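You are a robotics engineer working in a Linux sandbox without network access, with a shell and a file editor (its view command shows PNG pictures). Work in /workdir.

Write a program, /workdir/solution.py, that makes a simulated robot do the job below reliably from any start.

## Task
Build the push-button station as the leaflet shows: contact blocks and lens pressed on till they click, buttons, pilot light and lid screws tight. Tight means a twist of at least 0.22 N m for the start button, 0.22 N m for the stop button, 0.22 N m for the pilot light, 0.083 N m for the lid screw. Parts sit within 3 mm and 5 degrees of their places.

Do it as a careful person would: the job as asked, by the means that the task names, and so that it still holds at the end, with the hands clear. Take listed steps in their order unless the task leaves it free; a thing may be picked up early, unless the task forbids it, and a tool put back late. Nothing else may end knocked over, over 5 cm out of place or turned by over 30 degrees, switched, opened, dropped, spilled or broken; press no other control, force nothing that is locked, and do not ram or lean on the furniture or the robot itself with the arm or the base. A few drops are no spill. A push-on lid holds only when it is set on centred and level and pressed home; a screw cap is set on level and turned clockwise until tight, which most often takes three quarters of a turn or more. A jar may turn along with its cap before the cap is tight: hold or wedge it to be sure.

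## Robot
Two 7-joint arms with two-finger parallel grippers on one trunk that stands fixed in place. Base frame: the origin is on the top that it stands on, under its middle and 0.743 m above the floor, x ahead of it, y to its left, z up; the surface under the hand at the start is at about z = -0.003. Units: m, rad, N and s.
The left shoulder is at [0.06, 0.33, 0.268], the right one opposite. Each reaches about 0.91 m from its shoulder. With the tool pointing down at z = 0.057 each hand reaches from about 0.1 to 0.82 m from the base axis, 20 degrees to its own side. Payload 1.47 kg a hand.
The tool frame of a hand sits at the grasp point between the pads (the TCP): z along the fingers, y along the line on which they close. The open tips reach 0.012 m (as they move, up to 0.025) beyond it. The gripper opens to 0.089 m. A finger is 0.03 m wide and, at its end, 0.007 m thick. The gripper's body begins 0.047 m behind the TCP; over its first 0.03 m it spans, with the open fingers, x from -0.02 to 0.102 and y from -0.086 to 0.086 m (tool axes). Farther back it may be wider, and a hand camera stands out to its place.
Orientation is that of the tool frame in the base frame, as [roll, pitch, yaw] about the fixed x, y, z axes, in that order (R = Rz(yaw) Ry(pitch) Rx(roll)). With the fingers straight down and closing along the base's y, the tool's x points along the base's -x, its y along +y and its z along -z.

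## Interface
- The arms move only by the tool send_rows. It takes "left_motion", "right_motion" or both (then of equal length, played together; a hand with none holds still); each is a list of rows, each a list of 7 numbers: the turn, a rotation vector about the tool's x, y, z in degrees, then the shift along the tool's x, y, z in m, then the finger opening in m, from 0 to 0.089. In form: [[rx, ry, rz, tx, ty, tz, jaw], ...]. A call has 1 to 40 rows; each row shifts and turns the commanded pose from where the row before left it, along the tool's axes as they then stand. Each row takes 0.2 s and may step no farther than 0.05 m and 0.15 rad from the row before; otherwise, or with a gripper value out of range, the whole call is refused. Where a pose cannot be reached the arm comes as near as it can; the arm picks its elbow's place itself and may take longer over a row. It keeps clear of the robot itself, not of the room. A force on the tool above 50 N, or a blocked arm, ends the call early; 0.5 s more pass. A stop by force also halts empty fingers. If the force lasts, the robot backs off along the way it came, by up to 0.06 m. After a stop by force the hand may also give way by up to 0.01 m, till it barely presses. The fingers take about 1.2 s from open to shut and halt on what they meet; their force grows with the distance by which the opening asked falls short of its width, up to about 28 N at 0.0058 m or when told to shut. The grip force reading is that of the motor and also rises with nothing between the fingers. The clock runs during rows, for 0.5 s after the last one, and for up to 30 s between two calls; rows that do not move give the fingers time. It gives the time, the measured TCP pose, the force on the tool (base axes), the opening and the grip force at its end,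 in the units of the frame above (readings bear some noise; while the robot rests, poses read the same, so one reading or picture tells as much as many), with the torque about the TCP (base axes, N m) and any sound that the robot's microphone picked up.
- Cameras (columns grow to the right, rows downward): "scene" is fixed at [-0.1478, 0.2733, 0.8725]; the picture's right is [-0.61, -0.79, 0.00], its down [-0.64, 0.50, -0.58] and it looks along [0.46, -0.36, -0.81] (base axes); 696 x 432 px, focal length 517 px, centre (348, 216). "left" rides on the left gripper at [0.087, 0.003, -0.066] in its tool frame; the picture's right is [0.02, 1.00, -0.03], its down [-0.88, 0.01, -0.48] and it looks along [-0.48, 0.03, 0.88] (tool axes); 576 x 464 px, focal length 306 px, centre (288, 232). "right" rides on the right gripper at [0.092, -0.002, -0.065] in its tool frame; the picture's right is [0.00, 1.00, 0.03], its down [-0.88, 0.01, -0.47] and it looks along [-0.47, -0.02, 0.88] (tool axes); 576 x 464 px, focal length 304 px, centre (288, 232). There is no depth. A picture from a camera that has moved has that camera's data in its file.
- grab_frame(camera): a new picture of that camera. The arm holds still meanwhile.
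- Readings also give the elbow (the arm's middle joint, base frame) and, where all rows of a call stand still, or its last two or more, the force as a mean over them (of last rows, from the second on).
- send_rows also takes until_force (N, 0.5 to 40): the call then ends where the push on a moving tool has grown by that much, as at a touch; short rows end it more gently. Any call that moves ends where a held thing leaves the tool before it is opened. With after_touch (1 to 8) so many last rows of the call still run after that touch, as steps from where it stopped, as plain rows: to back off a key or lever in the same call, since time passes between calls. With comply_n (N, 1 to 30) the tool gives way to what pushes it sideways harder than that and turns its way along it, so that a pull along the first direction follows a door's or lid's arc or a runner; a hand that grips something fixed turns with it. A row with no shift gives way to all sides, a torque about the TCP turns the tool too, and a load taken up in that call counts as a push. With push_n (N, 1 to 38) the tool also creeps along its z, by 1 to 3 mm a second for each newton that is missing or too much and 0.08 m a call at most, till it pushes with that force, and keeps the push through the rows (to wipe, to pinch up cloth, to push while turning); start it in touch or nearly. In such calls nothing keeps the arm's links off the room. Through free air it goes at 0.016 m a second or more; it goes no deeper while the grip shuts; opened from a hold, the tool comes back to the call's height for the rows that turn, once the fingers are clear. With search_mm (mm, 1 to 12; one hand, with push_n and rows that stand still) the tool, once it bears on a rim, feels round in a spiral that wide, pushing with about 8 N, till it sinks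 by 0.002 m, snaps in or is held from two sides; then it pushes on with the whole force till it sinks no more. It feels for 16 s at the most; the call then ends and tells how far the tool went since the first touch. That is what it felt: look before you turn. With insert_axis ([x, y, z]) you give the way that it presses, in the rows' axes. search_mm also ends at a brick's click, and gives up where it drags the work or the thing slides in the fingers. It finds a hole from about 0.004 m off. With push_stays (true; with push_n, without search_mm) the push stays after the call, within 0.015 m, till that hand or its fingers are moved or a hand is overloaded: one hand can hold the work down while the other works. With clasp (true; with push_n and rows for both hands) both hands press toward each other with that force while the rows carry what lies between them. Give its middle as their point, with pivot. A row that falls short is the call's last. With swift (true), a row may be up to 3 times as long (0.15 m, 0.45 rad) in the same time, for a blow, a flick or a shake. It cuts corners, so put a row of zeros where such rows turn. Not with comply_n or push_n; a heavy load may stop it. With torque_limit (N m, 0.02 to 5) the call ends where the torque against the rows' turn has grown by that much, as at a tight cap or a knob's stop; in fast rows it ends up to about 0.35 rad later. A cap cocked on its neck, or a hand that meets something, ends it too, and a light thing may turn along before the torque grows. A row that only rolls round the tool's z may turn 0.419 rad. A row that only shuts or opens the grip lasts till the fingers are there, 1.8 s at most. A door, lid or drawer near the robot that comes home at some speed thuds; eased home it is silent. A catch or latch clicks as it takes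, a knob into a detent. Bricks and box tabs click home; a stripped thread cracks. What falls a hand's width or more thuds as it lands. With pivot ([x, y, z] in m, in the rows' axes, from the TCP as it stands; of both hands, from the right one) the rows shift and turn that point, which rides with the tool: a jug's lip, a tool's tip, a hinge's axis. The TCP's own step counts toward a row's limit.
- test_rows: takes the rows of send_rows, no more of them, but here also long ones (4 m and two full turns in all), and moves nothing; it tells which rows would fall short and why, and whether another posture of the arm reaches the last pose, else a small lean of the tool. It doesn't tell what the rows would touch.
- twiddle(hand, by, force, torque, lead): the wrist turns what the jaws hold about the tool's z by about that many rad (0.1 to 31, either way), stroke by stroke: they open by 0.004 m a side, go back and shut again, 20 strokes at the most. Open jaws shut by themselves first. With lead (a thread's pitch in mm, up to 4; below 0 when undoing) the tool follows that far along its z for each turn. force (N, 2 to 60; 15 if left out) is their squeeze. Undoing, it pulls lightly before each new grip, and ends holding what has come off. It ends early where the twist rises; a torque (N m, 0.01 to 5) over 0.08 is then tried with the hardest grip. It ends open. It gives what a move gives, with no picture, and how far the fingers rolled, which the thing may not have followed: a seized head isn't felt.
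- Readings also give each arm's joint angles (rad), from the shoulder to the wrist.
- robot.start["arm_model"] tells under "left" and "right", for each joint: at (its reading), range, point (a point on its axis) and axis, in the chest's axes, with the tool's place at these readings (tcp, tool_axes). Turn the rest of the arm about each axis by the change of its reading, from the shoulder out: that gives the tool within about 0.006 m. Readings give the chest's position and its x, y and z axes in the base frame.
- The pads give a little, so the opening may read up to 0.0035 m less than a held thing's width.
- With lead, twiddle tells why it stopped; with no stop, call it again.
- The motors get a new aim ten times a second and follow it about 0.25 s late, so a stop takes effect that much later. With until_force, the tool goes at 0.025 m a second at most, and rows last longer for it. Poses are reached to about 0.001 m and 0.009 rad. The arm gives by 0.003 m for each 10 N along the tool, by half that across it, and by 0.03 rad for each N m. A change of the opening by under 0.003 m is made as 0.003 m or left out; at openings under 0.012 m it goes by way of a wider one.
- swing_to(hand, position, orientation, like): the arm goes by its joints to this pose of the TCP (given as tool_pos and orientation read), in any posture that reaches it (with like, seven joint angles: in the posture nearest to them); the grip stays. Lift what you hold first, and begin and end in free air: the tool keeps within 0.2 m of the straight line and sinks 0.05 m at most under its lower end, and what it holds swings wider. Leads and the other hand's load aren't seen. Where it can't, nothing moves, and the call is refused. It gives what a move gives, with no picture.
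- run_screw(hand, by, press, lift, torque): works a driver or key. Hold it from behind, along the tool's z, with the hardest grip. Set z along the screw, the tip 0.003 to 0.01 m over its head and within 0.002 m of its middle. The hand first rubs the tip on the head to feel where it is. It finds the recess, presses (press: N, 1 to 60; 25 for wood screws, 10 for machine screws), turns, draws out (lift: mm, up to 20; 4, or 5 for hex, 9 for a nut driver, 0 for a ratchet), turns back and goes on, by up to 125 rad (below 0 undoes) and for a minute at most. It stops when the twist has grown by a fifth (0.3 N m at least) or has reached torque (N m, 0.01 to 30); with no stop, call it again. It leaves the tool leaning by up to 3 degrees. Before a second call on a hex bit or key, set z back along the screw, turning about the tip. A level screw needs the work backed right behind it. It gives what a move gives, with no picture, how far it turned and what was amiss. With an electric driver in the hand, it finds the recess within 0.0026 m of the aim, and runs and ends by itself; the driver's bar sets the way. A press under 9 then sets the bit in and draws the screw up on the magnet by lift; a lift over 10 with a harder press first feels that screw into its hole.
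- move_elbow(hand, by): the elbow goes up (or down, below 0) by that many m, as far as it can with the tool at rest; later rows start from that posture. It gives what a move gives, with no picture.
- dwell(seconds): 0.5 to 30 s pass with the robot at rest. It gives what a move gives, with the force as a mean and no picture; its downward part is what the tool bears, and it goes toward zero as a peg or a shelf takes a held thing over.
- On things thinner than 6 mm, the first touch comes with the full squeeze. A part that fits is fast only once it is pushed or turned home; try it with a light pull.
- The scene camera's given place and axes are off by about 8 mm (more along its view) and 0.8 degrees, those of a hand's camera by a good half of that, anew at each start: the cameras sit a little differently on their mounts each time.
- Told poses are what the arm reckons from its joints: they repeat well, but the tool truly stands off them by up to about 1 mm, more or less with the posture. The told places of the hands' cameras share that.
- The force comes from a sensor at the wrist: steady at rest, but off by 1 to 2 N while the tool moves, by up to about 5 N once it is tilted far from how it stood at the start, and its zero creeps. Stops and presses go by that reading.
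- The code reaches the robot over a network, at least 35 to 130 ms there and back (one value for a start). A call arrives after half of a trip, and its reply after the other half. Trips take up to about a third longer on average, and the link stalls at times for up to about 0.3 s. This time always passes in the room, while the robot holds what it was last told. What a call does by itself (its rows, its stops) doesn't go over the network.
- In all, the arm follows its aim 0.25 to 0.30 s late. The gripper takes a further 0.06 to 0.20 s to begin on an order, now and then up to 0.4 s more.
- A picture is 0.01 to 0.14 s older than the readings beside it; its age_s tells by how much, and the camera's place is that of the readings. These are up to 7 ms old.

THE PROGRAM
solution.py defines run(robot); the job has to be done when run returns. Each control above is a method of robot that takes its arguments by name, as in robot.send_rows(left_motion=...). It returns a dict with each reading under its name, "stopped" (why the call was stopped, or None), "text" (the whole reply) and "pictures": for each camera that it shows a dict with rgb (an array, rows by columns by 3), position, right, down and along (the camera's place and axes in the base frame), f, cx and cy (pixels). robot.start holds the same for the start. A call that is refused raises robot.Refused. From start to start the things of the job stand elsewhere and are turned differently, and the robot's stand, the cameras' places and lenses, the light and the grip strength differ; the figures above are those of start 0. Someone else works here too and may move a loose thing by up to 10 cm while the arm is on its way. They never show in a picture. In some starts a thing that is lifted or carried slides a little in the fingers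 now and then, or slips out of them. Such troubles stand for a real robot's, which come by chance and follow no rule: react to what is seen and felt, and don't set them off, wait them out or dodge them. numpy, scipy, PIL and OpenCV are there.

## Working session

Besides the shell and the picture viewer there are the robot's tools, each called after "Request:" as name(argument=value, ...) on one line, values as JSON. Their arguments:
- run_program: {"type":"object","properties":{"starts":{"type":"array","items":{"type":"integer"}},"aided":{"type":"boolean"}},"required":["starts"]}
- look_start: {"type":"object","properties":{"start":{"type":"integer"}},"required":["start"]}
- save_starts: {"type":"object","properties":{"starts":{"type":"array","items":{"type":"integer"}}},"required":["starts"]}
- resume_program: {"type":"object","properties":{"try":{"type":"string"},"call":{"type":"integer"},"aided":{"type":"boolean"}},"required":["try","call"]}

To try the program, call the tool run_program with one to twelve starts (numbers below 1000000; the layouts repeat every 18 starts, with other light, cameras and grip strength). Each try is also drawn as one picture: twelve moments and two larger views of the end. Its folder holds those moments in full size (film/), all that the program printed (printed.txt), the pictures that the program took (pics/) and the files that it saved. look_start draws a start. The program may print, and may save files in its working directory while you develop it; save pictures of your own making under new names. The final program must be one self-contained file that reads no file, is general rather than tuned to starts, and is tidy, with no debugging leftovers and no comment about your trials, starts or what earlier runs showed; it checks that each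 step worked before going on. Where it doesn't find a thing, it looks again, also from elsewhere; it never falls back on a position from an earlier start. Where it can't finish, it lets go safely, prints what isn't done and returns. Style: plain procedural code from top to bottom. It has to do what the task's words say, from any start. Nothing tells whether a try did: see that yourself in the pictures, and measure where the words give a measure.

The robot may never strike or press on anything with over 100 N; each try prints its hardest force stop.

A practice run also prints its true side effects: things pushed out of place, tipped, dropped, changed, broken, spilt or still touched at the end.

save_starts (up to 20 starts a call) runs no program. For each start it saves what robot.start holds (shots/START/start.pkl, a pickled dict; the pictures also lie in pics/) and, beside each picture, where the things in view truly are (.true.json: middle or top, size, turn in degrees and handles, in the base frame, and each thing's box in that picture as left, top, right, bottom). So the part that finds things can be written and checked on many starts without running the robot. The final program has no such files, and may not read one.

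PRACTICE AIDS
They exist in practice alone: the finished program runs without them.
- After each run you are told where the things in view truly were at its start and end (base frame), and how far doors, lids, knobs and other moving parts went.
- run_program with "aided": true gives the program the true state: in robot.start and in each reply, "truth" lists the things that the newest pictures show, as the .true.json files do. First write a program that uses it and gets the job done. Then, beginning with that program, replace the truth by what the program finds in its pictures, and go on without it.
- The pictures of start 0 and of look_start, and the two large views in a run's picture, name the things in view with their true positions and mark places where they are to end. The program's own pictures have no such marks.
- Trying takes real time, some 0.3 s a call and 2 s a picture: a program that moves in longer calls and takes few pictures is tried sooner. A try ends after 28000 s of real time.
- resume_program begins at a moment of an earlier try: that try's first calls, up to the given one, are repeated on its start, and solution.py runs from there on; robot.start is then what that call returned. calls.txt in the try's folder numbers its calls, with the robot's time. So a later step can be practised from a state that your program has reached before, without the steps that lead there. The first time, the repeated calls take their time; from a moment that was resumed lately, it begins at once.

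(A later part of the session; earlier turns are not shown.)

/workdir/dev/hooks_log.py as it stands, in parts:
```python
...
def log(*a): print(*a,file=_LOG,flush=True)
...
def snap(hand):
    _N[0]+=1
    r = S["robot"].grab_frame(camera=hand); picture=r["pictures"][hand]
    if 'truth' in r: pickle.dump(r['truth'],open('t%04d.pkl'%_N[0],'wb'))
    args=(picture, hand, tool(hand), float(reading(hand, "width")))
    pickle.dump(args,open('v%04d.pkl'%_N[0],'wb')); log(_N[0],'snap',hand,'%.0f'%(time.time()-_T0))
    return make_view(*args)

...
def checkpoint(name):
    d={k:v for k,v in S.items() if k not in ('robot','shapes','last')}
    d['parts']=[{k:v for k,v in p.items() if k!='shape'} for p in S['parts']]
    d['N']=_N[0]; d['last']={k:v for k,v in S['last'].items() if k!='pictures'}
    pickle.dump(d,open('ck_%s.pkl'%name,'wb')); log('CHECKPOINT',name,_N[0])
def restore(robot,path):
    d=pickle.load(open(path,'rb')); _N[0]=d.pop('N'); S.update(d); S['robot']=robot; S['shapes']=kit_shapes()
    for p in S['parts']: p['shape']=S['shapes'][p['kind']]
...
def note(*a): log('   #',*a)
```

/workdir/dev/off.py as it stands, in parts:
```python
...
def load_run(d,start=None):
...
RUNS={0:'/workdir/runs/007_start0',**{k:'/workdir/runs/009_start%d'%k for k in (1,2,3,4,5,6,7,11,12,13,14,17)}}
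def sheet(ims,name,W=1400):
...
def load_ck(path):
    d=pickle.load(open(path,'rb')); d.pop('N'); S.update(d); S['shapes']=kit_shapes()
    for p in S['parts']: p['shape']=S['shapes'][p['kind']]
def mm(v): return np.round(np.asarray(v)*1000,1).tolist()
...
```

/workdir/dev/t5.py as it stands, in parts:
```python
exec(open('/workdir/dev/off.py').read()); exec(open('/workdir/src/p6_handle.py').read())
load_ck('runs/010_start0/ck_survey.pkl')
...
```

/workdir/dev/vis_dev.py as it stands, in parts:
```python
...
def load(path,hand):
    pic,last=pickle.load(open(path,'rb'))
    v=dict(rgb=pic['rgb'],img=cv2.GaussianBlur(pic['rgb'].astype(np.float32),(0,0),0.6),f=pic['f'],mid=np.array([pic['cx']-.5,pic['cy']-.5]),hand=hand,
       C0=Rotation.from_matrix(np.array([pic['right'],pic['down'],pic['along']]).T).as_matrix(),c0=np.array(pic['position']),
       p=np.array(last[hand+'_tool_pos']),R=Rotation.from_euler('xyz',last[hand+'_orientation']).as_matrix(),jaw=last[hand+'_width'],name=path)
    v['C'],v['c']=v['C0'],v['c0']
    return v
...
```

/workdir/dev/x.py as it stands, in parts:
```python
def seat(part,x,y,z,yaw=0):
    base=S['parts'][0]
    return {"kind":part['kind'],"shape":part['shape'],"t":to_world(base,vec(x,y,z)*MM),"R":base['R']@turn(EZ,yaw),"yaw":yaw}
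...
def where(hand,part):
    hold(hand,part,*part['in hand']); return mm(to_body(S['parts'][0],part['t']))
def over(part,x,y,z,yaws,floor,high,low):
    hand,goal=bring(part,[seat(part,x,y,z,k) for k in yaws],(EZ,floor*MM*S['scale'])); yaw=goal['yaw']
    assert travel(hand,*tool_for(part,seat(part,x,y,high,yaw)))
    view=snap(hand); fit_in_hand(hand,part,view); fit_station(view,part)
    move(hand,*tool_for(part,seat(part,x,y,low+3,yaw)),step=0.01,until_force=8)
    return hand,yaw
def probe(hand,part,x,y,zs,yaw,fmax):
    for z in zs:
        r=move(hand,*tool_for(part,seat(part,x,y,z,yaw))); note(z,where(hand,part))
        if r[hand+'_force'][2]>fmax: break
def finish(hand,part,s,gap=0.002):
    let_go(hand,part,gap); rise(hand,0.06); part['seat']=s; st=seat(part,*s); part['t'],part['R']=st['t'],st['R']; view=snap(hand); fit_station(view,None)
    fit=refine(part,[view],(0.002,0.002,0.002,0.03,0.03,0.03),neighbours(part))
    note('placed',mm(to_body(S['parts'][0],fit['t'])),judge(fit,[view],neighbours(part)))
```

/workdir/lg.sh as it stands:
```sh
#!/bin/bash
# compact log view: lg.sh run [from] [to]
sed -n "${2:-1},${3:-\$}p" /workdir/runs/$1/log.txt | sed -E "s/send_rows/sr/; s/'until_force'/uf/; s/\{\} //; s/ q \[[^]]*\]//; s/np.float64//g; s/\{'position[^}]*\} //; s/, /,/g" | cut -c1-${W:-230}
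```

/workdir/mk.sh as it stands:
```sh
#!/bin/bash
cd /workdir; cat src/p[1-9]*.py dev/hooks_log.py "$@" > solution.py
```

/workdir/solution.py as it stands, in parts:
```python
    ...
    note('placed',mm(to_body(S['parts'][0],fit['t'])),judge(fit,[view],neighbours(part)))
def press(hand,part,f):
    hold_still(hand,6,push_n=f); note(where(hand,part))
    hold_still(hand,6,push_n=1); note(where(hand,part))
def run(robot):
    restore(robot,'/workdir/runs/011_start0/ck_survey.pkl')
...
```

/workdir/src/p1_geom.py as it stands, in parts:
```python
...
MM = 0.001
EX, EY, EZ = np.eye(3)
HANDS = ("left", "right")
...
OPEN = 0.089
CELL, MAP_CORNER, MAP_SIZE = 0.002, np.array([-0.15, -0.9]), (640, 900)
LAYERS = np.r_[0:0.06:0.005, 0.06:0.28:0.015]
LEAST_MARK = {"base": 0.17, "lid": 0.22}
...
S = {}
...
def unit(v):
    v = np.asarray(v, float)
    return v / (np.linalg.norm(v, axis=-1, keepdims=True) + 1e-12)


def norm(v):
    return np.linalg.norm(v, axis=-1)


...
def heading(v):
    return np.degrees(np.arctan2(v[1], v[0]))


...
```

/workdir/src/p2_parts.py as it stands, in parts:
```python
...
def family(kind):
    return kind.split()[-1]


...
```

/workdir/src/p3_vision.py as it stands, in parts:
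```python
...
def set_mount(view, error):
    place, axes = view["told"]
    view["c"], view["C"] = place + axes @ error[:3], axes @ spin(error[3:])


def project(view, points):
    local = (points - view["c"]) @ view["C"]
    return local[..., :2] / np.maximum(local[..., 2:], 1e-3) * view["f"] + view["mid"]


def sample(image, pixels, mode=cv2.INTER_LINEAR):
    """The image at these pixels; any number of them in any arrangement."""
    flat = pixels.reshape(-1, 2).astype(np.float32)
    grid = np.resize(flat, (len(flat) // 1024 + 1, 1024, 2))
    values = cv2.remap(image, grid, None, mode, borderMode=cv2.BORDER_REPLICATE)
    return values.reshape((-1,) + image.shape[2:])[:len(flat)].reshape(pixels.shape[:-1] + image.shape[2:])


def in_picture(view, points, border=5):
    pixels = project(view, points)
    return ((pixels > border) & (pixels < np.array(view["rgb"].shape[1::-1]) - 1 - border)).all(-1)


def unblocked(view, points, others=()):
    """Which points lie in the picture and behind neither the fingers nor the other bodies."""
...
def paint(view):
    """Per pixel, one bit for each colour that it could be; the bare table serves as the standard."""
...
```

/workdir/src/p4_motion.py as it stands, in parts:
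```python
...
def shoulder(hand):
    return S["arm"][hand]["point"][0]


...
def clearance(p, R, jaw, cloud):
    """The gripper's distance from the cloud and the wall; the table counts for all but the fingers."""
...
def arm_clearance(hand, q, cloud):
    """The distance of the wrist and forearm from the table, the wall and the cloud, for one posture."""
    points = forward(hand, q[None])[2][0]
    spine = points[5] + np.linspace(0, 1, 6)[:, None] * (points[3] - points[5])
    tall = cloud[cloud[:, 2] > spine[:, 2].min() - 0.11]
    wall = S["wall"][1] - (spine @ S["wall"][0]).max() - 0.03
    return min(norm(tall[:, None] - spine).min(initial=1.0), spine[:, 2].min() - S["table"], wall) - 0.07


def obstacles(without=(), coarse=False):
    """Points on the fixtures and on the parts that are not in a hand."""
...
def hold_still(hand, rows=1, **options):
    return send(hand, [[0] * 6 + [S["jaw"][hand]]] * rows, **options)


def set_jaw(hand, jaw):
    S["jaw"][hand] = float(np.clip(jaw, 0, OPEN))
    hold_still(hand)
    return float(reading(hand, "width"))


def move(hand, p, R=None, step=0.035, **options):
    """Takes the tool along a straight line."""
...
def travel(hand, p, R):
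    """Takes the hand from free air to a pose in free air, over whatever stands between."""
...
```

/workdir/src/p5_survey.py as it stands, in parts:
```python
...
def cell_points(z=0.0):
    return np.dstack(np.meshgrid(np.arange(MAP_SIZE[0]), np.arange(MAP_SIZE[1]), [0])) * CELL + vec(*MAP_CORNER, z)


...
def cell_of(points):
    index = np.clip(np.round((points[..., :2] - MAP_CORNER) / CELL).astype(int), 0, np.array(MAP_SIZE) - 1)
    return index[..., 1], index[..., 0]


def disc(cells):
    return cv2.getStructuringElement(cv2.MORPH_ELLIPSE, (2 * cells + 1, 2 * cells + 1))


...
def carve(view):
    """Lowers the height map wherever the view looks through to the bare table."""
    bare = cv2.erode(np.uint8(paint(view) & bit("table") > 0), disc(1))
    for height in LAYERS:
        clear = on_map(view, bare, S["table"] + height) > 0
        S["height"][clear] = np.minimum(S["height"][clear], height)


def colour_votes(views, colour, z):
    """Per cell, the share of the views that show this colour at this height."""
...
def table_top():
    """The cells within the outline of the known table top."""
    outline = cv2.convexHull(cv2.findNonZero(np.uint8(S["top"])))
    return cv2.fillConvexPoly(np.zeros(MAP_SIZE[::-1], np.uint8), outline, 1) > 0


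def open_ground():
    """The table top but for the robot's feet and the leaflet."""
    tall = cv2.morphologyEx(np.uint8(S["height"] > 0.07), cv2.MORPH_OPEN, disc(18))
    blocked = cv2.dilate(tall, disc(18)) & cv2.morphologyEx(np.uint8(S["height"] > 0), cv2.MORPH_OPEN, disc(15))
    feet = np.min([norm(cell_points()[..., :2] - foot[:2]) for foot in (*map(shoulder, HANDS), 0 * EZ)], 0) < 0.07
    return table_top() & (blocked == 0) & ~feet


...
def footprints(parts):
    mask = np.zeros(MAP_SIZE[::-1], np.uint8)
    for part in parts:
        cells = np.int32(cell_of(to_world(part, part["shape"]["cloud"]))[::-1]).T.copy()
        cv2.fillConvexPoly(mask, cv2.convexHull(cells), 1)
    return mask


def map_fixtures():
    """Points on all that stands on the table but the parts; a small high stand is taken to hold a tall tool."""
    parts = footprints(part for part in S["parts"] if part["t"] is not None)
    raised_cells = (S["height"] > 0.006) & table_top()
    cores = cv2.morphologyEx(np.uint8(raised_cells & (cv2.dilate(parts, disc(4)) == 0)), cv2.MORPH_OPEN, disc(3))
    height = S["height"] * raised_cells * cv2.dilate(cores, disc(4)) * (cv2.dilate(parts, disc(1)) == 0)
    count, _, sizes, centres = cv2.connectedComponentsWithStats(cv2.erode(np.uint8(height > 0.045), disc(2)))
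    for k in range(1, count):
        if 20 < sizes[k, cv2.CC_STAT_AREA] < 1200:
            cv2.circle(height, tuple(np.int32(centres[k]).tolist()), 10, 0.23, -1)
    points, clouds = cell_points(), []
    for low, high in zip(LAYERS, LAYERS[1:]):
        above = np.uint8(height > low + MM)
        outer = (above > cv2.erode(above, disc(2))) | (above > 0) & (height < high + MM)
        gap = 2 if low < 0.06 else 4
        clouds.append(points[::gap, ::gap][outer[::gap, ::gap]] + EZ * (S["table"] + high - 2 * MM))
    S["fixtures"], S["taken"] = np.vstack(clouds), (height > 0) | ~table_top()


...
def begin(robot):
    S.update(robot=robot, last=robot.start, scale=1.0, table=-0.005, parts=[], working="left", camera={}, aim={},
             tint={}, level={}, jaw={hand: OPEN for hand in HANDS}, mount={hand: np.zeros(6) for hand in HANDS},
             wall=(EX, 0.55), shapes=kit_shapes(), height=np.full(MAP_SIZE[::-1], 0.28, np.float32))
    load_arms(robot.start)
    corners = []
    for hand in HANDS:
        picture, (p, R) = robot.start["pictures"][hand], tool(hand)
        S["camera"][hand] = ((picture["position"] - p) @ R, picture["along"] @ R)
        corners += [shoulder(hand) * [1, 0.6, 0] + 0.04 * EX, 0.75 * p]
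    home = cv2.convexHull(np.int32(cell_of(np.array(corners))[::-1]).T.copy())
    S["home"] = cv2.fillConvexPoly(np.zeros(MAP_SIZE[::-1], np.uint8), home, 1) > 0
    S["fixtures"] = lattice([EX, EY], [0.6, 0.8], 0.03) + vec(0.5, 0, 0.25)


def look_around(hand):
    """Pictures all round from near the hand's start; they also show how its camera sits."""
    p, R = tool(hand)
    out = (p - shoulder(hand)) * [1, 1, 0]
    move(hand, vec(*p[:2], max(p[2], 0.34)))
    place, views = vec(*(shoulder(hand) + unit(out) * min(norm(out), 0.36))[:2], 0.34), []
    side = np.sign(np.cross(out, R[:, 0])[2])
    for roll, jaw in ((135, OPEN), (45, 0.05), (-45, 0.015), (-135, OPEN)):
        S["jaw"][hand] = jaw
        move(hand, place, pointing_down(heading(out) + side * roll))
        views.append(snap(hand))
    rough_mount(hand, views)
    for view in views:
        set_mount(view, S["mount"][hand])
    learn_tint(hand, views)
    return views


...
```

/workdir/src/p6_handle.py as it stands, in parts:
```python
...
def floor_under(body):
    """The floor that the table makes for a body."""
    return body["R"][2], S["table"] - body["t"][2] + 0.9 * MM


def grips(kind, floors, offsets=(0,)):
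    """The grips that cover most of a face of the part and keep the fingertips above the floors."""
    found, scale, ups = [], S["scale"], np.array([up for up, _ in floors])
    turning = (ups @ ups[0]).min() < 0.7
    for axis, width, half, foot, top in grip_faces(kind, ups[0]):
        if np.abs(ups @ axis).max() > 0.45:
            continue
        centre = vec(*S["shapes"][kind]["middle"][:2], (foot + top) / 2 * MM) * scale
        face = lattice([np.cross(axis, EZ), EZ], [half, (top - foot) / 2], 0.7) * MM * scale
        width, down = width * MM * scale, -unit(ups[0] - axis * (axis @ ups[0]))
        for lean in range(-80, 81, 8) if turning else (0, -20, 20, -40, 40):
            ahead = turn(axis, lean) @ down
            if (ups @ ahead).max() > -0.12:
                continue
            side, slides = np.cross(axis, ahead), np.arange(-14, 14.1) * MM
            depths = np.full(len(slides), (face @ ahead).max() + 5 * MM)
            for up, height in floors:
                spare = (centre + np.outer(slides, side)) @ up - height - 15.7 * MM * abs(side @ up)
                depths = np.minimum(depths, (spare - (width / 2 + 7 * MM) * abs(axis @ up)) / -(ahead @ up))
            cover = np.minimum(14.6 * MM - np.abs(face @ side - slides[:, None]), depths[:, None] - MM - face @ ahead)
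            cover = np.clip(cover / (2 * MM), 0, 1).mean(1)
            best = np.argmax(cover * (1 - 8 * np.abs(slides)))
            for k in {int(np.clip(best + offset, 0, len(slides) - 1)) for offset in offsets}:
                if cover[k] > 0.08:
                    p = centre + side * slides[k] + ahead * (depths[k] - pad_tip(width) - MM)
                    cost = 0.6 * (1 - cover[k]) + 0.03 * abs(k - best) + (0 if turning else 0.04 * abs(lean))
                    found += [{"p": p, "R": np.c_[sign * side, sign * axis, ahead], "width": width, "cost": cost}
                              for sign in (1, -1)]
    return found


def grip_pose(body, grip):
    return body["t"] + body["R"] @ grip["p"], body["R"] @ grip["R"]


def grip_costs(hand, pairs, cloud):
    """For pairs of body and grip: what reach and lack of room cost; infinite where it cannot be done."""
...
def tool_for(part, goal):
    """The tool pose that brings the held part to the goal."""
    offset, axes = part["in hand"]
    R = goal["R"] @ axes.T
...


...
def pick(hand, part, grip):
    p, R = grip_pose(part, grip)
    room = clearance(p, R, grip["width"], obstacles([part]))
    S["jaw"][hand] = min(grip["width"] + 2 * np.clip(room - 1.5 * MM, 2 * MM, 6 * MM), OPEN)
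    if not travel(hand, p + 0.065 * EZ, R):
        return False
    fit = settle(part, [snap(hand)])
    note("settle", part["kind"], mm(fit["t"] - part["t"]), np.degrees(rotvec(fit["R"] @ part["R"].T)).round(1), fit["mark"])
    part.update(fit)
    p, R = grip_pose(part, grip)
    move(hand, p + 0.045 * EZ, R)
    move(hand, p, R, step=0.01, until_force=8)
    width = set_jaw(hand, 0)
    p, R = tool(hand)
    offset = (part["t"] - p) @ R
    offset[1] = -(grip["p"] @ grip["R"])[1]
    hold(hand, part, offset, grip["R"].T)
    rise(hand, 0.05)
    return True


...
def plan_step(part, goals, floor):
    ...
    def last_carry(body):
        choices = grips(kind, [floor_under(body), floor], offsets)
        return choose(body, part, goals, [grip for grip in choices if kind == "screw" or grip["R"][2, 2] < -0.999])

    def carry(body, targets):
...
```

View /workdir/v/a.png

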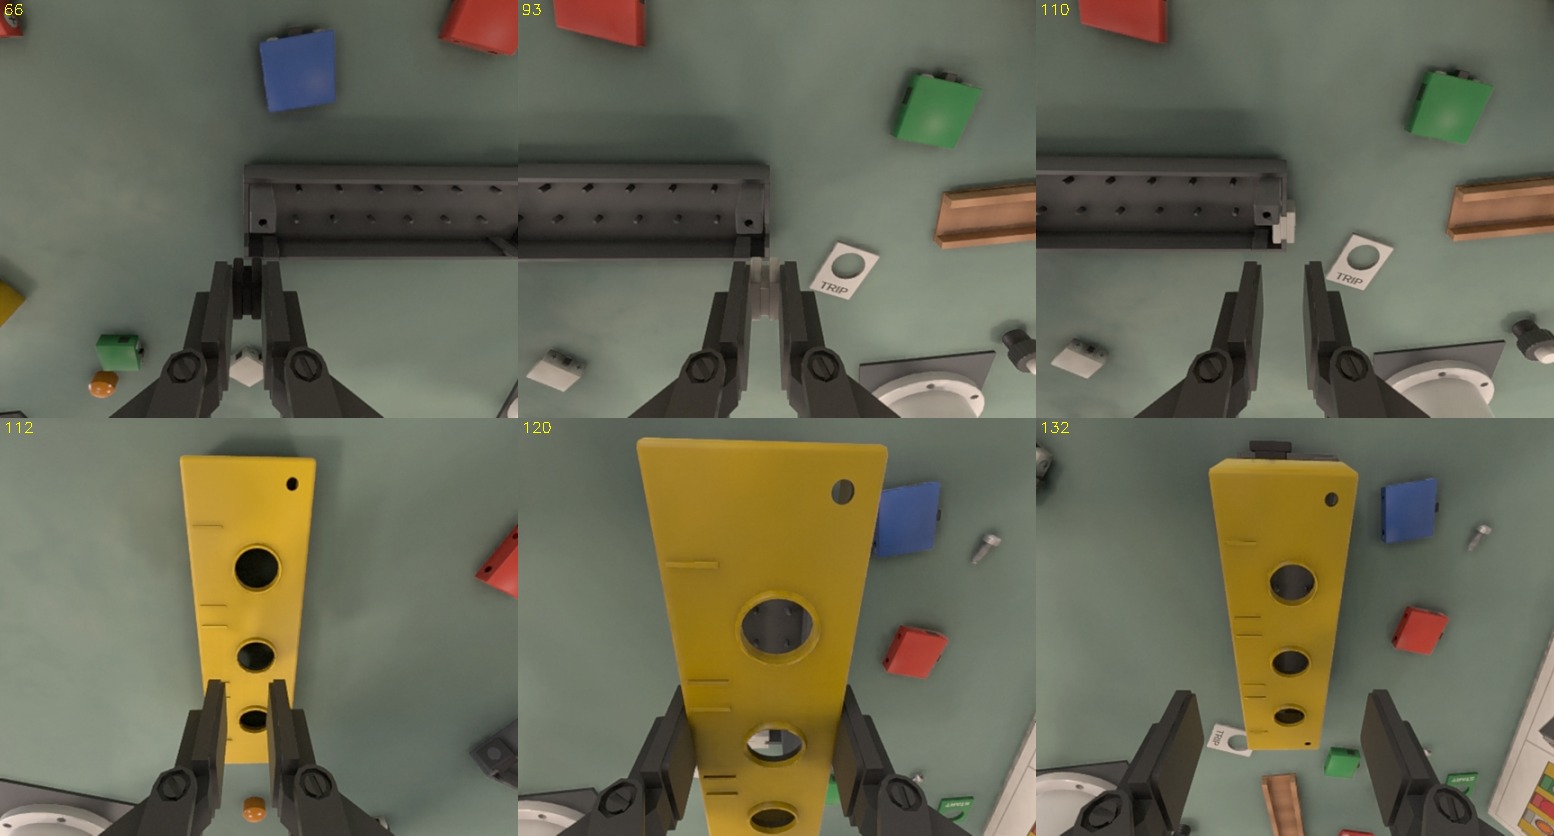

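```bash
cd /workdir && python - <<'EOF'
p=open('src/p6_handle.py').read()
p=p.replace('''    S["jaw"][hand] = min(grip["width"] + 2 * np.clip(room - 1.5 * MM, 2 * MM, 6 * MM), OPEN)
    if not travel(hand, p + 0.065 * EZ, R):
        return False
''','''    if not travel(hand, p + 0.065 * EZ, R):
        return False
    set_jaw(hand, grip["width"] + 2 * np.clip(room - 1.5 * MM, 2 * MM, 6 * MM))
''')
p=p.replace('''if kind == "screw" or grip["R"][2, 2] < -0.999])''','''if kind == "screw" or grip["R"][2, 2] < -0.999
                                          and (family(kind) != "plate" or abs(grip["R"][1, 1]) > 0.9)])''')
open('src/p6_handle.py','w').write(p)
p=open('dev/x.py').read()
p=p.replace('''    view=snap(hand); fit_in_hand''','''    if part['kind']=='lid':
        assert travel(hand,*tool_for(part,seat(part,x,-95,high,yaw)))
    view=snap(hand); fit_in_hand''').replace('''    move(hand,*tool_for(part,seat(part,x,y,low+3''','''    move(hand,*tool_for(part,seat(part,x,y,low+15,yaw)))
    move(hand,*tool_for(part,seat(part,x,y,low+3''')
p+='''def press(hand,part,f):
    hold_still(hand,6,push_n=f); note(where(hand,part))
    hold_still(hand,6,push_n=1); note(where(hand,part))
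'''
open('dev/x.py','w').write(p)
EOF
cat > dev/e7.py <<'EOF'
def run(robot):
    restore(robot,'/workdir/runs/015_start0/ck_grommets.pkl')
    P=S['parts']
    part=P[1]
    hand,yaw=over(part,0,0,24.1,(0,),10,75,56)
    probe(hand,part,0,0,[54,48,40,32,29,27,25.5,24,22.5,21],yaw,12); snap(hand)
    press(hand,part,20)
    finish(hand,part,(0,0,24.1,yaw),0.006)
    checkpoint('lid')
    part=P[10]
    hand,yaw=over(part,-52,4,58,(0,),0.9,100,61); snap(hand)
    probe(hand,part,-52,4,[62,61,60,59,58,57,56],yaw,6); snap(hand)
    finish(hand,part,(-52,4,58,yaw))
    checkpoint('plate')
    part=P[13]
    hand,yaw=over(part,-52,4,48.7,range(0,360,30),14.5,100,61); snap(hand)
    probe(hand,part,-52,4,[62,60,58,56,54,52,50,48],yaw,5); snap(hand)
    checkpoint('button')
EOF
./mk.sh dev/x.py dev/e7.py; cat > lq.sh <<'EOF'
#!/bin/bash
W=330 /workdir/lg.sh "$@" | sed -E 's/ T \[[^]]*\]//' | grep -v -E "swing_to [lr]|^[0-9]+ [0-9./]+ sr . [0-9]+ \[[^]]*\] F \[-?0\.[0-9],-?0\.[0-9],-?0\.[0-9]\] w [0-9.]+ g [0-9.]+$" | awk '/^   # [-0-9.]+ \[/{printf "%s",$0; next}{printf "\n%s",$0}'; echo
EOF
chmod +x lq.sh
```

```text
(no output)
```

Request:
resume_program(try="015_start0", call=110, aided=true)

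```text
start 0: the program crashed; ended at 185 s after 30 calls; force stops 0; side effects: none; picture: runs/016_start0/film.png
truly, at the start (base frame, m): button box base middle [0.339, -0.104, 0.024], turned -98.0 degrees; cable grommet middle [0.334, 0.081, 0.006], turned -97.0 degrees; blanking grommet middle [0.457, -0.252, 0.006], turned -76.0 degrees; button box lid middle [0.373, 0.236, 0.015], turned -158.0 degrees; green legend plate middle [0.515, -0.371, -0.001], turned 177.0 degrees; red legend plate middle [0.384, -0.471, -0.001], turned -113.0 degrees; white legend plate middle [0.262, -0.249, -0.001], turned -119.0 degrees; green contact block middle [0.375, -0.3, 0.003], turned 163.0 degrees; green contact block middle [0.223, 0.121, 0.003], turned 79.0 degrees; red contact block middle [0.477, 0.1, 0.003], turned 89.0 degrees; red contact block middle [0.445, -0.141, 0.003], turned 160.0 degrees; white contact block middle [0.186, 0.012, 0.003], turned 127.0 degrees; blue contact block middle [0.429, -0.046, 0.003], turned -178.0 degrees; start button middle [0.209, -0.556, 0.013], turned -30.0 degrees; stop button middle [0.431, -0.365, 0.014], turned -80.0 degrees; pilot light middle [0.159, -0.406, 0.013], turned 155.0 degrees
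truly, at the end (base frame, m): button box base middle [0.339, -0.105, 0.024], turned -98.0 degrees; cable grommet middle [0.344, -0.008, 0.012], turned -99.0 degrees; blanking grommet middle [0.316, -0.199, 0.012], turned 82.0 degrees; button box lid middle [0.338, -0.104, 0.039], turned -98.0 degrees; green legend plate middle [0.515, -0.371, -0.001], turned 177.0 degrees; red legend plate middle [0.384, -0.471, -0.001], turned -113.0 degrees; white legend plate middle [0.262, -0.249, -0.001], turned -119.0 degrees; green contact block middle [0.375, -0.3, 0.003], turned 163.0 degrees; green contact block middle [0.223, 0.121, 0.003], turned 79.0 degrees; red contact block middle [0.445, -0.141, 0.003], turned 160.0 degrees; white contact block middle [0.186, 0.012, 0.003], turned 127.0 degrees; blue contact block middle [0.429, -0.046, 0.003], turned -178.0 degrees; start button middle [0.209, -0.556, 0.013], turned -30.0 degrees; stop button middle [0.431, -0.365, 0.014], turned -80.0 degrees; pilot light middle [0.159, -0.406, 0.013], turned 155.0 degrees; amber lens middle [0.181, 0.155, 0.004], turned 25.0 degrees
Traceback (most recent call last):
  File "solution.py", line 1461, in run
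    hand,yaw=over(part,-52,4,58,(0,),0.9,100,61); snap(hand)
             ~~~~^^^^^^^^^^^^^^^^^^^^^^^^^^^^^^^
  File "solution.py", line 1432, in over
    hand,goal=bring(part,[seat(part,x,y,z,k) for k in yaws],(EZ,floor*MM*S['scale'])); yaw=goal['yaw']
              ~~~~~^^^^^^^^^^^^^^^^^^^^^^^^^^^^^^^^^^^^^^^^^^^^^^^^^^^^^^^^^^^^^^^^^^
  File "solution.py", line 1416, in bring
    note('plan',part['kind'],round(cost,2),hand,last,mm(grip['p']),'lean',round(angle_between(grip_pose(part,grip)[1][:,2],-EZ)),mm(goal['t']),round(time.process_time()-t,1))
                                                        ~~~~^^^^^
TypeError: 'NoneType' object is not subscriptable
```

```bash
cd /workdir && ./lq.sh 016_start0
```

```text
   # plan lid 1.23 left True [-0.0,0.0,30.9] lean 0 [338.3,-104.1,20.8] 0.1
113 snap left 56
   # settle lid [0.7,0.2,0.6] [-0.1  0.1 -0. ] 0.7622779470677996
115 160.0/58 sr l 5 {uf: 8} [373.1,237.0,29.0] F [-0.1,0.2,0.1] w 0.0688 g 0.1
116 161.9/61 sr l 1 [372.9,237.1,29.0] F [-0.9,0.4,2.4] w 0.0568 g 27.9
122 snap left 72
   # in hand lid [0.0,0.2,0.3] [-0.1 -0.1 -0.1] 0.46726948053261097
   # station [-0.2,0.9,0.0] [-0.    0.01 -0.14] 0.4215781864765024
124 171.2/75 sr l 2 {uf: 8} [337.8,-103.4,86.1] F [0.1,0.2,-0.6] w 0.0568 g 28.0   # 54 [0.2,-0.2,53.8]   # 48 [0.3,0.0,48.1]   # 40 [-0.6,-0.3,39.8]   # 32 [-0.6,0.3,31.6]   # 29 [0.6,-0.7,29.4]   # 27 [-0.8,-0.1,27.0]   # 25.5 [-0.0,0.1,25.3]   # 24 [0.0,0.3,24.4]
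133 178.3/85 sr l 1 [338.9,-104.2,52.3] F [-0.5,0.8,3.1] w 0.0568 g 27.4   # 22.5 [0.7,1.1,24.3]
134 179.1/87 sr l 1 [339.0,-104.5,52.3] F [-0.9,2.3,5.4] w 0.0568 g 27.9   # 21 [1.0,1.2,24.3]
135 snap left 88
136 180.9/92 sr l 6 {'push_n': 20} [340.0,-106.8,52.3] F [-3.4,6.0,21.3] w 0.0568 g 27.3
   # [3.2,2.6,24.3]
137 182.7/95 sr l 6 {'push_n': 1} [338.2,-104.0,53.1] F [-0.5,0.3,1.4] w 0.0568 g 27.5
   # [0.3,0.2,25.1]
140 snap left 97
   # station [-0.4,-0.2,0.6] [-0.01 -0.   -0.09] 0.6944521149668073
   # placed [-0.0,0.0,24.1] 0.6962187918329967
CHECKPOINT lid 140
```

```bash
cd /workdir && cat > dev/t6.py <<'EOF'
exec(open('/workdir/dev/off.py').read()); exec(open('/workdir/src/p6_handle.py').read())
load_ck('runs/016_start0/ck_lid.pkl')
part=S['parts'][10]
G=grips(part['kind'],[floor_under(part),(EZ,0.0009)]); print(len(G),floor_under(part))
cl=obstacles([part])
for g in G:
    p,R=grip_pose(part,g); print(mm(g['p']),g['R'][:,1].round(),g['R'][:,2].round(1),round(g['cost'],2),mm(clearance(p,R,g['width']+0.004,cl)),grip_costs('right',[(part,g)],cl))
im=np.zeros((900,640,3),np.uint8); o=np.argsort(cl[:,2]); c=cell_of(cl[o]); im[c]=cv2.applyColorMap(np.uint8(np.clip(cl[o,2]/0.2*255+30,0,255))[:,None],cv2.COLORMAP_JET)[:,0,::-1]
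sheet([cv2.resize(im[100:700,50:520],None,fx=1.5,fy=1.5)],'a',720)
EOF
export OMP_NUM_THREADS=1 OPENBLAS_NUM_THREADS=1; python dev/t6.py
```

```text
4 (array([-2.54053180e-05,  6.31919662e-06,  1.00000000e+00]), np.float64(0.0008646465624391856))
[0.0, -7.0, 25.1] [1. 0. 0.] [ 0. -0. -1.] 0.51 -4.0 [inf]
[0.0, -7.0, 25.1] [-1. -0. -0.] [ 0. -0. -1.] 0.51 -4.0 [inf]
[-0.0, -7.0, 23.7] [0. 1. 0.] [ 0.  0. -1.] 0.49 -4.0 [inf]
[-0.0, -7.0, 23.7] [-0. -1. -0.] [ 0.  0. -1.] 0.49 4.5 [inf]
```

View /workdir/v/a.png

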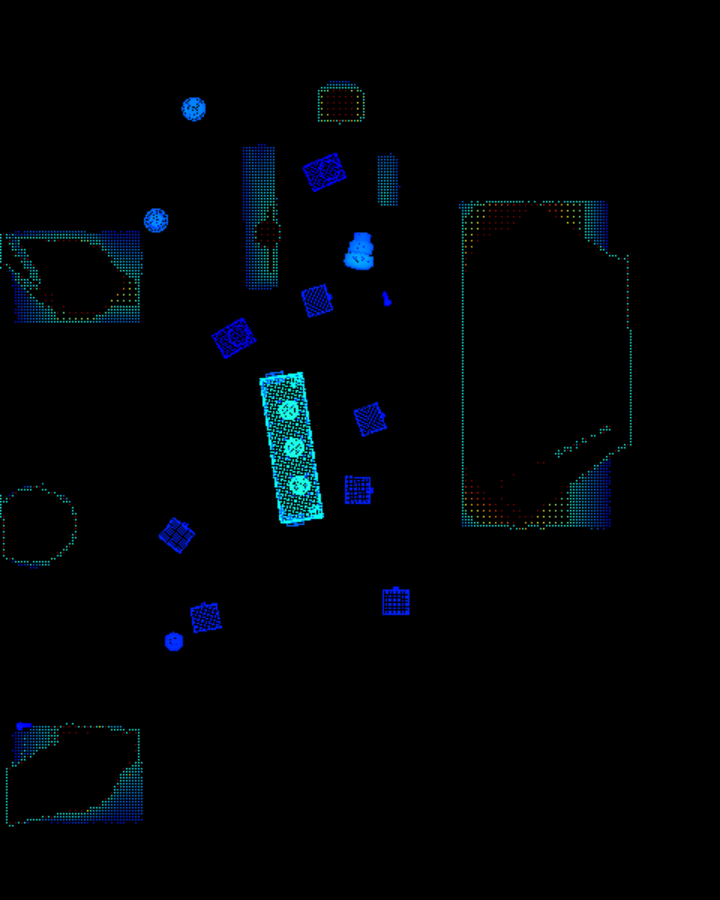

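```bash
cd /workdir && python - <<'EOF'
import pickle,glob,collections
seen=collections.defaultdict(dict)
for f in glob.glob('runs/*/t*.pkl'):
    for t in pickle.load(open(f,'rb')):
        if not any(w in t['name'] for w in('block','plate','button box','grommet','start button','stop button','pilot')):
            seen[t['name']][f.split('start')[1].split('/')[0]]=t
for n,d in seen.items():
    print(n,len(d))
    for k,t in list(d.items())[:(13 if 'leaflet' in n else 5)]: print('  ',k,{a:b for a,b in t.items() if a not in('name','box','boxes')})
EOF
```

```text
Traceback (most recent call last):
  File "<stdin>", line 5, in <module>
  File "<stdin>", line 5, in <genexpr>
KeyError: 'name'
```

```bash
cd /workdir && python - <<'EOF'
import pickle,glob,collections
seen=collections.defaultdict(dict)
for f in glob.glob('runs/*/t*.pkl'):
    for t in pickle.load(open(f,'rb')):
        if 'name' not in t: odd=t; continue
        if not any(w in t['name'] for w in('block','plate','button box','grommet','start button','stop button','pilot')):
            seen[t['name']][f.split('start')[1].split('/')[0]]=t
print(str(odd)[:600])
for n,d in seen.items():
    print(n,len(d))
    for k,t in list(d.items())[:(13 if 'leaflet' in n else 3)]: print('  ',k,[b for a,b in t.items() if a not in('name','box','boxes')])
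EOF
```

```text
{'stopped': None, 'text': "clock: 110.2\nleft_tool_pos: [0.3488, 0.3008, 0.2993]\nleft_orientation: [-3.124, 0.375, 1.546]\nleft_force: [0.1, 0.1, -0.2]\nleft_wrist_torque: [-0.02, 0.03, 0.0]\nleft_width: 0.0888\nleft_grasp_force: 0.0\nleft_joint angles: [0.222, -0.653, -0.312, 2.417, 0.188, 1.395, 1.48]\nleft_elbow: [-0.0711, 0.3762, 0.5311]\nright_tool_pos: [0.2028, -0.5558, 0.0725]\nright_orientation: [3.108, 0.476, -0.522]\nright_force: [0.3, 0.2, 0.0]\nright_wrist_torque: [-0.03, 0.05, 0.02]\nright_width: 0.0888\nright_grasp_force: 0.1\nright_joint angles: [-0.815, -0.037, -0.049, 2.573, 
amber lens 8
   13 [[0.351, -0.043, -0.001], [0.025, 0.025, 0.015], -63.0, 0, [-0.008, 0.007]]
   3 [[0.214, 0.102, -0.002], [0.024, 0.024, 0.015], -123.0, 0, [-0.009, 0.005]]
   5 [[0.389, -0.574, 0.006], [0.023, 0.023, 0.014], -27.0, 0, [-0.001, 0.013]]
lid screw 1
   12 [[0.433, -0.512, -0.002], [0.009, 0.009, 0.017], -7.0, 80, [-0.009, 0.005]]
```

```bash
cd /workdir && cat > dev/o8.py <<'EOF'
exec(open('/workdir/dev/off.py').read())
ims=[]
for k in map(int,sys.argv[1:]):
    vs=load_run(RUNS[k]); d=pickle.load(open('dev/s%d.pkl'%k,'rb')); S.update({n:d[n] for n in d if n!='parts'})
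    for v in vs: set_mount(v,S['mount'][v['hand']])
    n,dist=S['wall']; P=cell_points()
    m=cv2.morphologyEx(np.uint8((S['height']>0.006)&table_top()&(P@n>dist-0.3)&(P@n<dist-0.1)),cv2.MORPH_OPEN,disc(20))
    c=max(cv2.findContours(m,cv2.RETR_EXTERNAL,cv2.CHAIN_APPROX_SIMPLE)[0],key=cv2.contourArea)
    B=np.c_[cv2.boxPoints(cv2.minAreaRect(c))*CELL+MAP_CORNER,np.zeros(4)+S['table']]
    a,b=B[np.argsort(B@n)[:2]]; u=unit(b-a); w=np.cross(u,EZ); w*=np.sign(w@n)
    res=[]
    for lean in range(10,45,2):
      for off in (0,0.004,0.008):
        up=EZ*np.cos(np.radians(lean))+w*np.sin(np.radians(lean))
        G=a+w*off+np.arange(0,norm(b-a),0.002)[None,:,None]*u+np.arange(0,0.34,0.002)[::-1,None,None]*up
        T=[];M=[]
        for v in vs:
            if (v['c']-a)@np.cross(u,up)*np.sign(np.cross(u,up)[2])>0.12:
                g=sample(v['soft'],project(v,G)); ok=unblocked(v,G.reshape(-1,3)[::1]).reshape(G.shape[:2]) if lean==10 and off==0 else in_picture(v,G)
                g=np.log(g+6); T.append(g-cv2.GaussianBlur(g,(0,0),8)); M.append(in_picture(v,G)&(sample(paint(v),project(v,G),cv2.INTER_NEAREST)>0))
        T=np.array(T)*np.array(M)[...,None]; sc=((T.sum(0)**2)-(T**2).sum(0))[50:].sum()
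        res.append((sc,lean,off,np.clip(128+300*T.sum(0)/np.maximum(np.sum(M,0),1)[...,None],0,255).astype(np.uint8)))
    best=max(res,key=lambda r:r[0]); print(k,'lean',best[1:3],'width %.3f'%norm(b-a),'front to wall %.3f'%(dist-(a+b)@n/2),'yaw vs wall %.1f'%(heading(w)-heading(n))); ims.append(best[3])
sheet(ims,'a',1000)
EOF
export OMP_NUM_THREADS=1 OPENBLAS_NUM_THREADS=1; python dev/o8.py 0 1 2 3 7 11
```

```text
0 lean (28, 0) width 0.437 front to wall 0.232 yaw vs wall 1.3
1 lean (24, 0) width 0.414 front to wall 0.233 yaw vs wall 0.0
2 lean (26, 0) width 0.403 front to wall 0.204 yaw vs wall 0.0
3 lean (30, 0) width 0.442 front to wall 0.239 yaw vs wall 2.0
7 lean (28, 0) width 0.448 front to wall 0.224 yaw vs wall 0.0
11 lean (26, 0) width 0.424 front to wall 0.212 yaw vs wall -0.4
```

View /workdir/v/a.png

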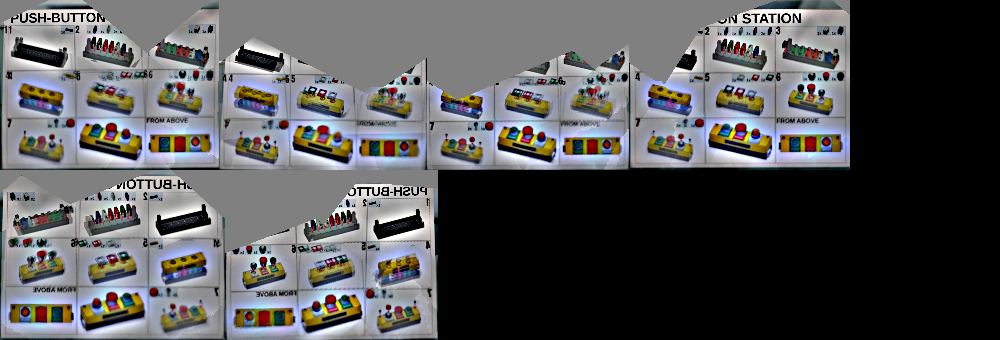

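```bash
cd /workdir
python - <<'EOF'
p=open('src/p1_geom.py').read()
p=p.replace("0.06:0.28:0.015]","0.06:0.32:0.015]")
open('src/p1_geom.py','w').write(p)
p=open('src/p5_survey.py').read()
p=p.replace('''        S["height"][clear] = np.minimum(S["height"][clear], height)
''','''        S["height"][clear] = np.minimum(S["height"][clear], height)
        if abs(height - 0.15) < MM:
            S["aloft"] &= ~clear
''')
p=p.replace('height=np.full(MAP_SIZE[::-1], 0.28, np.float32))','height=np.full(MAP_SIZE[::-1], LAYERS[-1], np.float32),\n             aloft=np.ones(MAP_SIZE[::-1], bool))')
i=p.index('def map_fixtures'); j=p.index('    for low, high in zip(LAYERS')
p=p[:i]+'''def opened(mask, cells):
    return cv2.morphologyEx(np.uint8(mask), cv2.MORPH_OPEN, disc(cells))


def map_fixtures():
    """Points on all that stands on the table but the parts: stands, the screwdriver, the leaflet and the robot."""
    parts, points = footprints(part for part in S["parts"] if part["t"] is not None), cell_points()
    standing, from_wall = (S["height"] > 0.006) & table_top(), S["wall"][1] - points @ S["wall"][0]
    cores = opened(standing & (cv2.dilate(parts, disc(4)) == 0), 3)
    height = S["height"] * standing * cv2.dilate(cores, disc(4)) * (cv2.dilate(parts, disc(1)) == 0)
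    handle = cv2.dilate(opened(S["aloft"] & (height > 0.03), 3), disc(2)) > 0
    height[handle] = np.maximum(height[handle], 0.23)
    leaflet = cv2.dilate(opened((height > 0) & (from_wall > 0.08) & (from_wall < 0.3), 40), disc(15)) > 0
    if leaflet.any():
        foot = np.percentile(from_wall[cv2.erode(np.uint8(leaflet), disc(15)) > 0], 99.5) + 0.006
        leaflet &= from_wall < foot
        height[leaflet] = np.minimum(height, 2.4 * (foot - from_wall))[leaflet]
    for hand in HANDS:
        out = (points - shoulder(hand))[..., :2]
        plinth = (norm(out) > 0.068) & (np.abs(out).max(-1) < 0.08) & (out[..., 0] > -0.02)
        height[plinth] = np.minimum(height[plinth], 0.015)
    clouds = []
'''+p[j:]
p=p.replace('''    tall = cv2.morphologyEx(np.uint8(S["height"] > 0.07), cv2.MORPH_OPEN, disc(18))
    blocked = cv2.dilate(tall, disc(18)) & cv2.morphologyEx(np.uint8(S["height"] > 0), cv2.MORPH_OPEN, disc(15))
''','''    blocked = cv2.dilate(opened(S["height"] > 0.07, 18), disc(18)) & opened(S["height"] > 0, 15)
''')
p=p.replace("max(p[2], 0.34)","max(p[2], 0.36)").replace("[:2], 0.34), []","[:2], 0.36), []")
open('src/p5_survey.py','w').write(p)
p=open('src/p4_motion.py').read()
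p=p.replace("wall) - 0.07","wall) - 0.06")
open('src/p4_motion.py','w').write(p)
p=open('src/p6_handle.py').read()
p=p.replace("(0, -20, 20, -40, 40)","(0, -12, 12, -24, 24, -40, 40)").replace("if cover[k] > 0.08:","if cover[k] > (0.08 if turning else 0.005):")
open('src/p6_handle.py','w').write(p)
EOF
cat > dev/t7.py <<'EOF'
exec(open('/workdir/dev/off.py').read()); exec(open('/workdir/src/p6_handle.py').read())
ims=[]
for d in ('runs/010_start11','runs/011_start0'):
    vs=load_run(d); load_ck(d+'/ck_survey.pkl'); S['height'][:]=LAYERS[-1]
    for v in vs: set_mount(v,S['mount'][v['hand']]); carve(v)
    map_fixtures(); cl=obstacles(); print(len(S['fixtures']),len(cl))
    im=np.zeros((900,640,3),np.uint8); o=np.argsort(cl[:,2]); c=cell_of(cl[o]); im[c]=cv2.applyColorMap(np.uint8(np.clip(cl[o,2]/0.25*255+30,0,255))[:,None],cv2.COLORMAP_JET)[:,0,::-1]
    ims.append(cv2.dilate(im,np.ones((2,2)))[100:700,50:620])
    for part in S['parts'][10:13]:
        G=grips(part['kind'],[floor_under(part),(EZ,0.0009)]); print(part['kind'],[grip_costs(h,[(part,g) for g in G],obstacles([part])).min().round(2) for h in HANDS])
sheet(ims,'a',1140)
for f in ('runs/016_start0/ck_lid.pkl','runs/011_start0/ck_survey.pkl'):
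    c=pickle.load(open(f,'rb')); c.update({k:S[k] for k in('fixtures','taken','height','aloft')}); pickle.dump(c,open(f,'wb'))
EOF
export OMP_NUM_THREADS=1 OPENBLAS_NUM_THREADS=1; python dev/t7.py
```

```text
16803 39721
green plate [np.float64(0.13), np.float64(0.07)]
red plate [np.float64(0.17), np.float64(0.2)]
white plate [np.float64(inf), np.float64(0.57)]
16142 39060
green plate [np.float64(inf), np.float64(inf)]
red plate [np.float64(inf), np.float64(0.48)]
white plate [np.float64(0.13), np.float64(1.21)]
```

View /workdir/v/a.png

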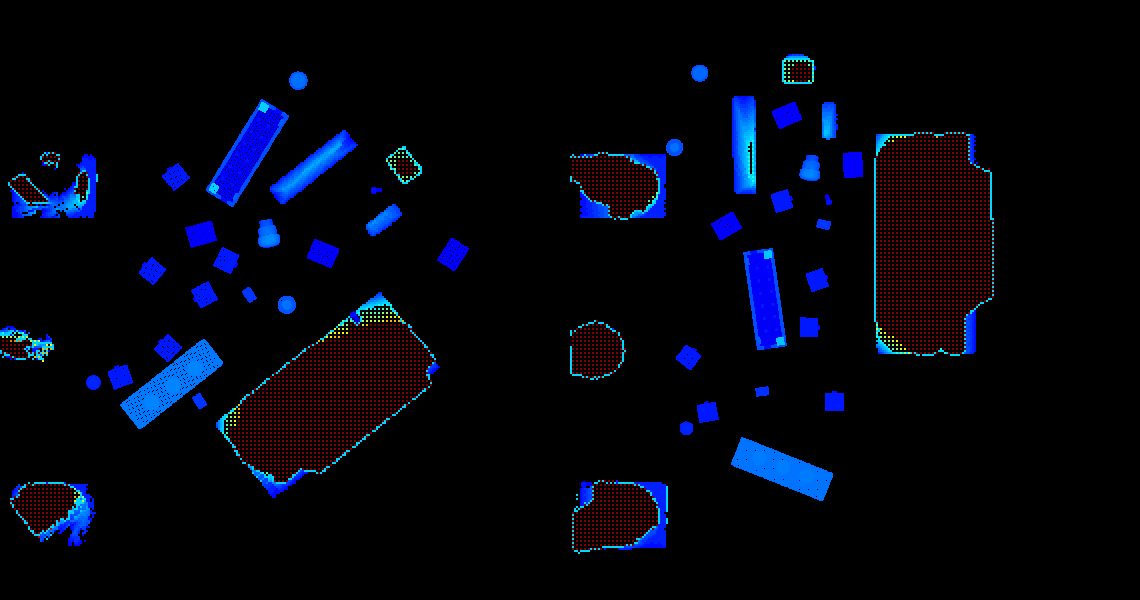

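```bash
cd /workdir && python - <<'EOF'
p=open('src/p5_survey.py').read()
i=p.index('    leaflet = cv2.dilate'); j=p.index('    clouds = []')
p=p[:i]+'''    leaflet = opened((height > 0) & (from_wall > 0) & (from_wall < 0.3), 35)
    if leaflet.any():
        foot = np.percentile(from_wall[leaflet > 0], 99.5) + 0.006
        face = (cv2.dilate(leaflet, disc(18)) > 0) & (from_wall < foot)
        height[face] = np.minimum(height, 2.4 * (foot - from_wall))[face]
    for hand in HANDS:
        out = (points - shoulder(hand))[..., :2]
        height[np.abs(out).max(-1) < 0.08] = 0.015 * (height > 0)[np.abs(out).max(-1) < 0.08]
        height[norm(out) < 0.066] = LAYERS[-1]
    height[norm(points) < 0.056] = LAYERS[-1]
'''+p[j:]
open('src/p5_survey.py','w').write(p)
EOF
export OMP_NUM_THREADS=1 OPENBLAS_NUM_THREADS=1; python dev/t7.py; sed -i "s#runs/015_start0/ck_grommets.pkl#runs/016_start0/ck_lid.pkl#; /part=P\[1\]\$/,/checkpoint('lid')/d" dev/e7.py; ./mk.sh dev/x.py dev/e7.py
```

```text
15551 38469
green plate [np.float64(0.13), np.float64(0.07)]
red plate [np.float64(0.17), np.float64(0.2)]
white plate [np.float64(inf), np.float64(0.57)]
17068 39986
green plate [np.float64(inf), np.float64(inf)]
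red plate [np.float64(inf), np.float64(0.48)]
white plate [np.float64(0.13), np.float64(1.21)]
```

Request:
resume_program(try="016_start0", call=140, aided=true)

```text
start 0: the program crashed; ended at 185 s after 0 calls; force stops 0; side effects: none; picture: runs/017_start0/film.png
truly, at the start (base frame, m): button box base middle [0.339, -0.104, 0.024], turned -98.0 degrees; cable grommet middle [0.334, 0.081, 0.006], turned -97.0 degrees; blanking grommet middle [0.457, -0.252, 0.006], turned -76.0 degrees; button box lid middle [0.373, 0.236, 0.015], turned -158.0 degrees; green legend plate middle [0.515, -0.371, -0.001], turned 177.0 degrees; red legend plate middle [0.384, -0.471, -0.001], turned -113.0 degrees; white legend plate middle [0.262, -0.249, -0.001], turned -119.0 degrees; green contact block middle [0.375, -0.3, 0.003], turned 163.0 degrees; green contact block middle [0.223, 0.121, 0.003], turned 79.0 degrees; red contact block middle [0.477, 0.1, 0.003], turned 89.0 degrees; red contact block middle [0.445, -0.141, 0.003], turned 160.0 degrees; white contact block middle [0.186, 0.012, 0.003], turned 127.0 degrees; blue contact block middle [0.429, -0.046, 0.003], turned -178.0 degrees; start button middle [0.209, -0.556, 0.013], turned -30.0 degrees; stop button middle [0.431, -0.365, 0.014], turned -80.0 degrees; pilot light middle [0.159, -0.406, 0.013], turned 155.0 degrees
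truly, at the end (base frame, m): button box base middle [0.338, -0.105, 0.024], turned -98.0 degrees; cable grommet middle [0.343, -0.008, 0.012], turned -99.0 degrees; blanking grommet middle [0.315, -0.199, 0.012], turned 82.0 degrees; button box lid middle [0.337, -0.104, 0.039], turned -98.0 degrees; green legend plate middle [0.515, -0.371, -0.001], turned 177.0 degrees; red legend plate middle [0.384, -0.471, -0.001], turned -113.0 degrees; white legend plate middle [0.262, -0.249, -0.001], turned -119.0 degrees; green contact block middle [0.375, -0.3, 0.003], turned 163.0 degrees; green contact block middle [0.223, 0.121, 0.003], turned 79.0 degrees; red contact block middle [0.445, -0.141, 0.003], turned 160.0 degrees; white contact block middle [0.186, 0.012, 0.003], turned 127.0 degrees; blue contact block middle [0.429, -0.046, 0.003], turned -178.0 degrees; start button middle [0.209, -0.556, 0.013], turned -30.0 degrees; stop button middle [0.431, -0.365, 0.014], turned -80.0 degrees; pilot light middle [0.159, -0.406, 0.013], turned 155.0 degrees; amber lens middle [0.181, 0.155, 0.004], turned 25.0 degrees
Traceback (most recent call last):
  File "solution.py", line 1469, in run
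    hand,yaw=over(part,-52,4,58,(0,),0.9,100,61); snap(hand)
             ~~~~^^^^^^^^^^^^^^^^^^^^^^^^^^^^^^^
  File "solution.py", line 1446, in over
    hand,goal=bring(part,[seat(part,x,y,z,k) for k in yaws],(EZ,floor*MM*S['scale'])); yaw=goal['yaw']
              ~~~~~^^^^^^^^^^^^^^^^^^^^^^^^^^^^^^^^^^^^^^^^^^^^^^^^^^^^^^^^^^^^^^^^^^
  File "solution.py", line 1430, in bring
    note('plan',part['kind'],round(cost,2),hand,last,mm(grip['p']),'lean',round(angle_between(grip_pose(part,grip)[1][:,2],-EZ)),mm(goal['t']),round(time.process_time()-t,1))
                                                        ~~~~^^^^^
TypeError: 'NoneType' object is not subscriptable
```

```bash
cd /workdir && ./lq.sh 017_start0
```

```text
(no output)
```

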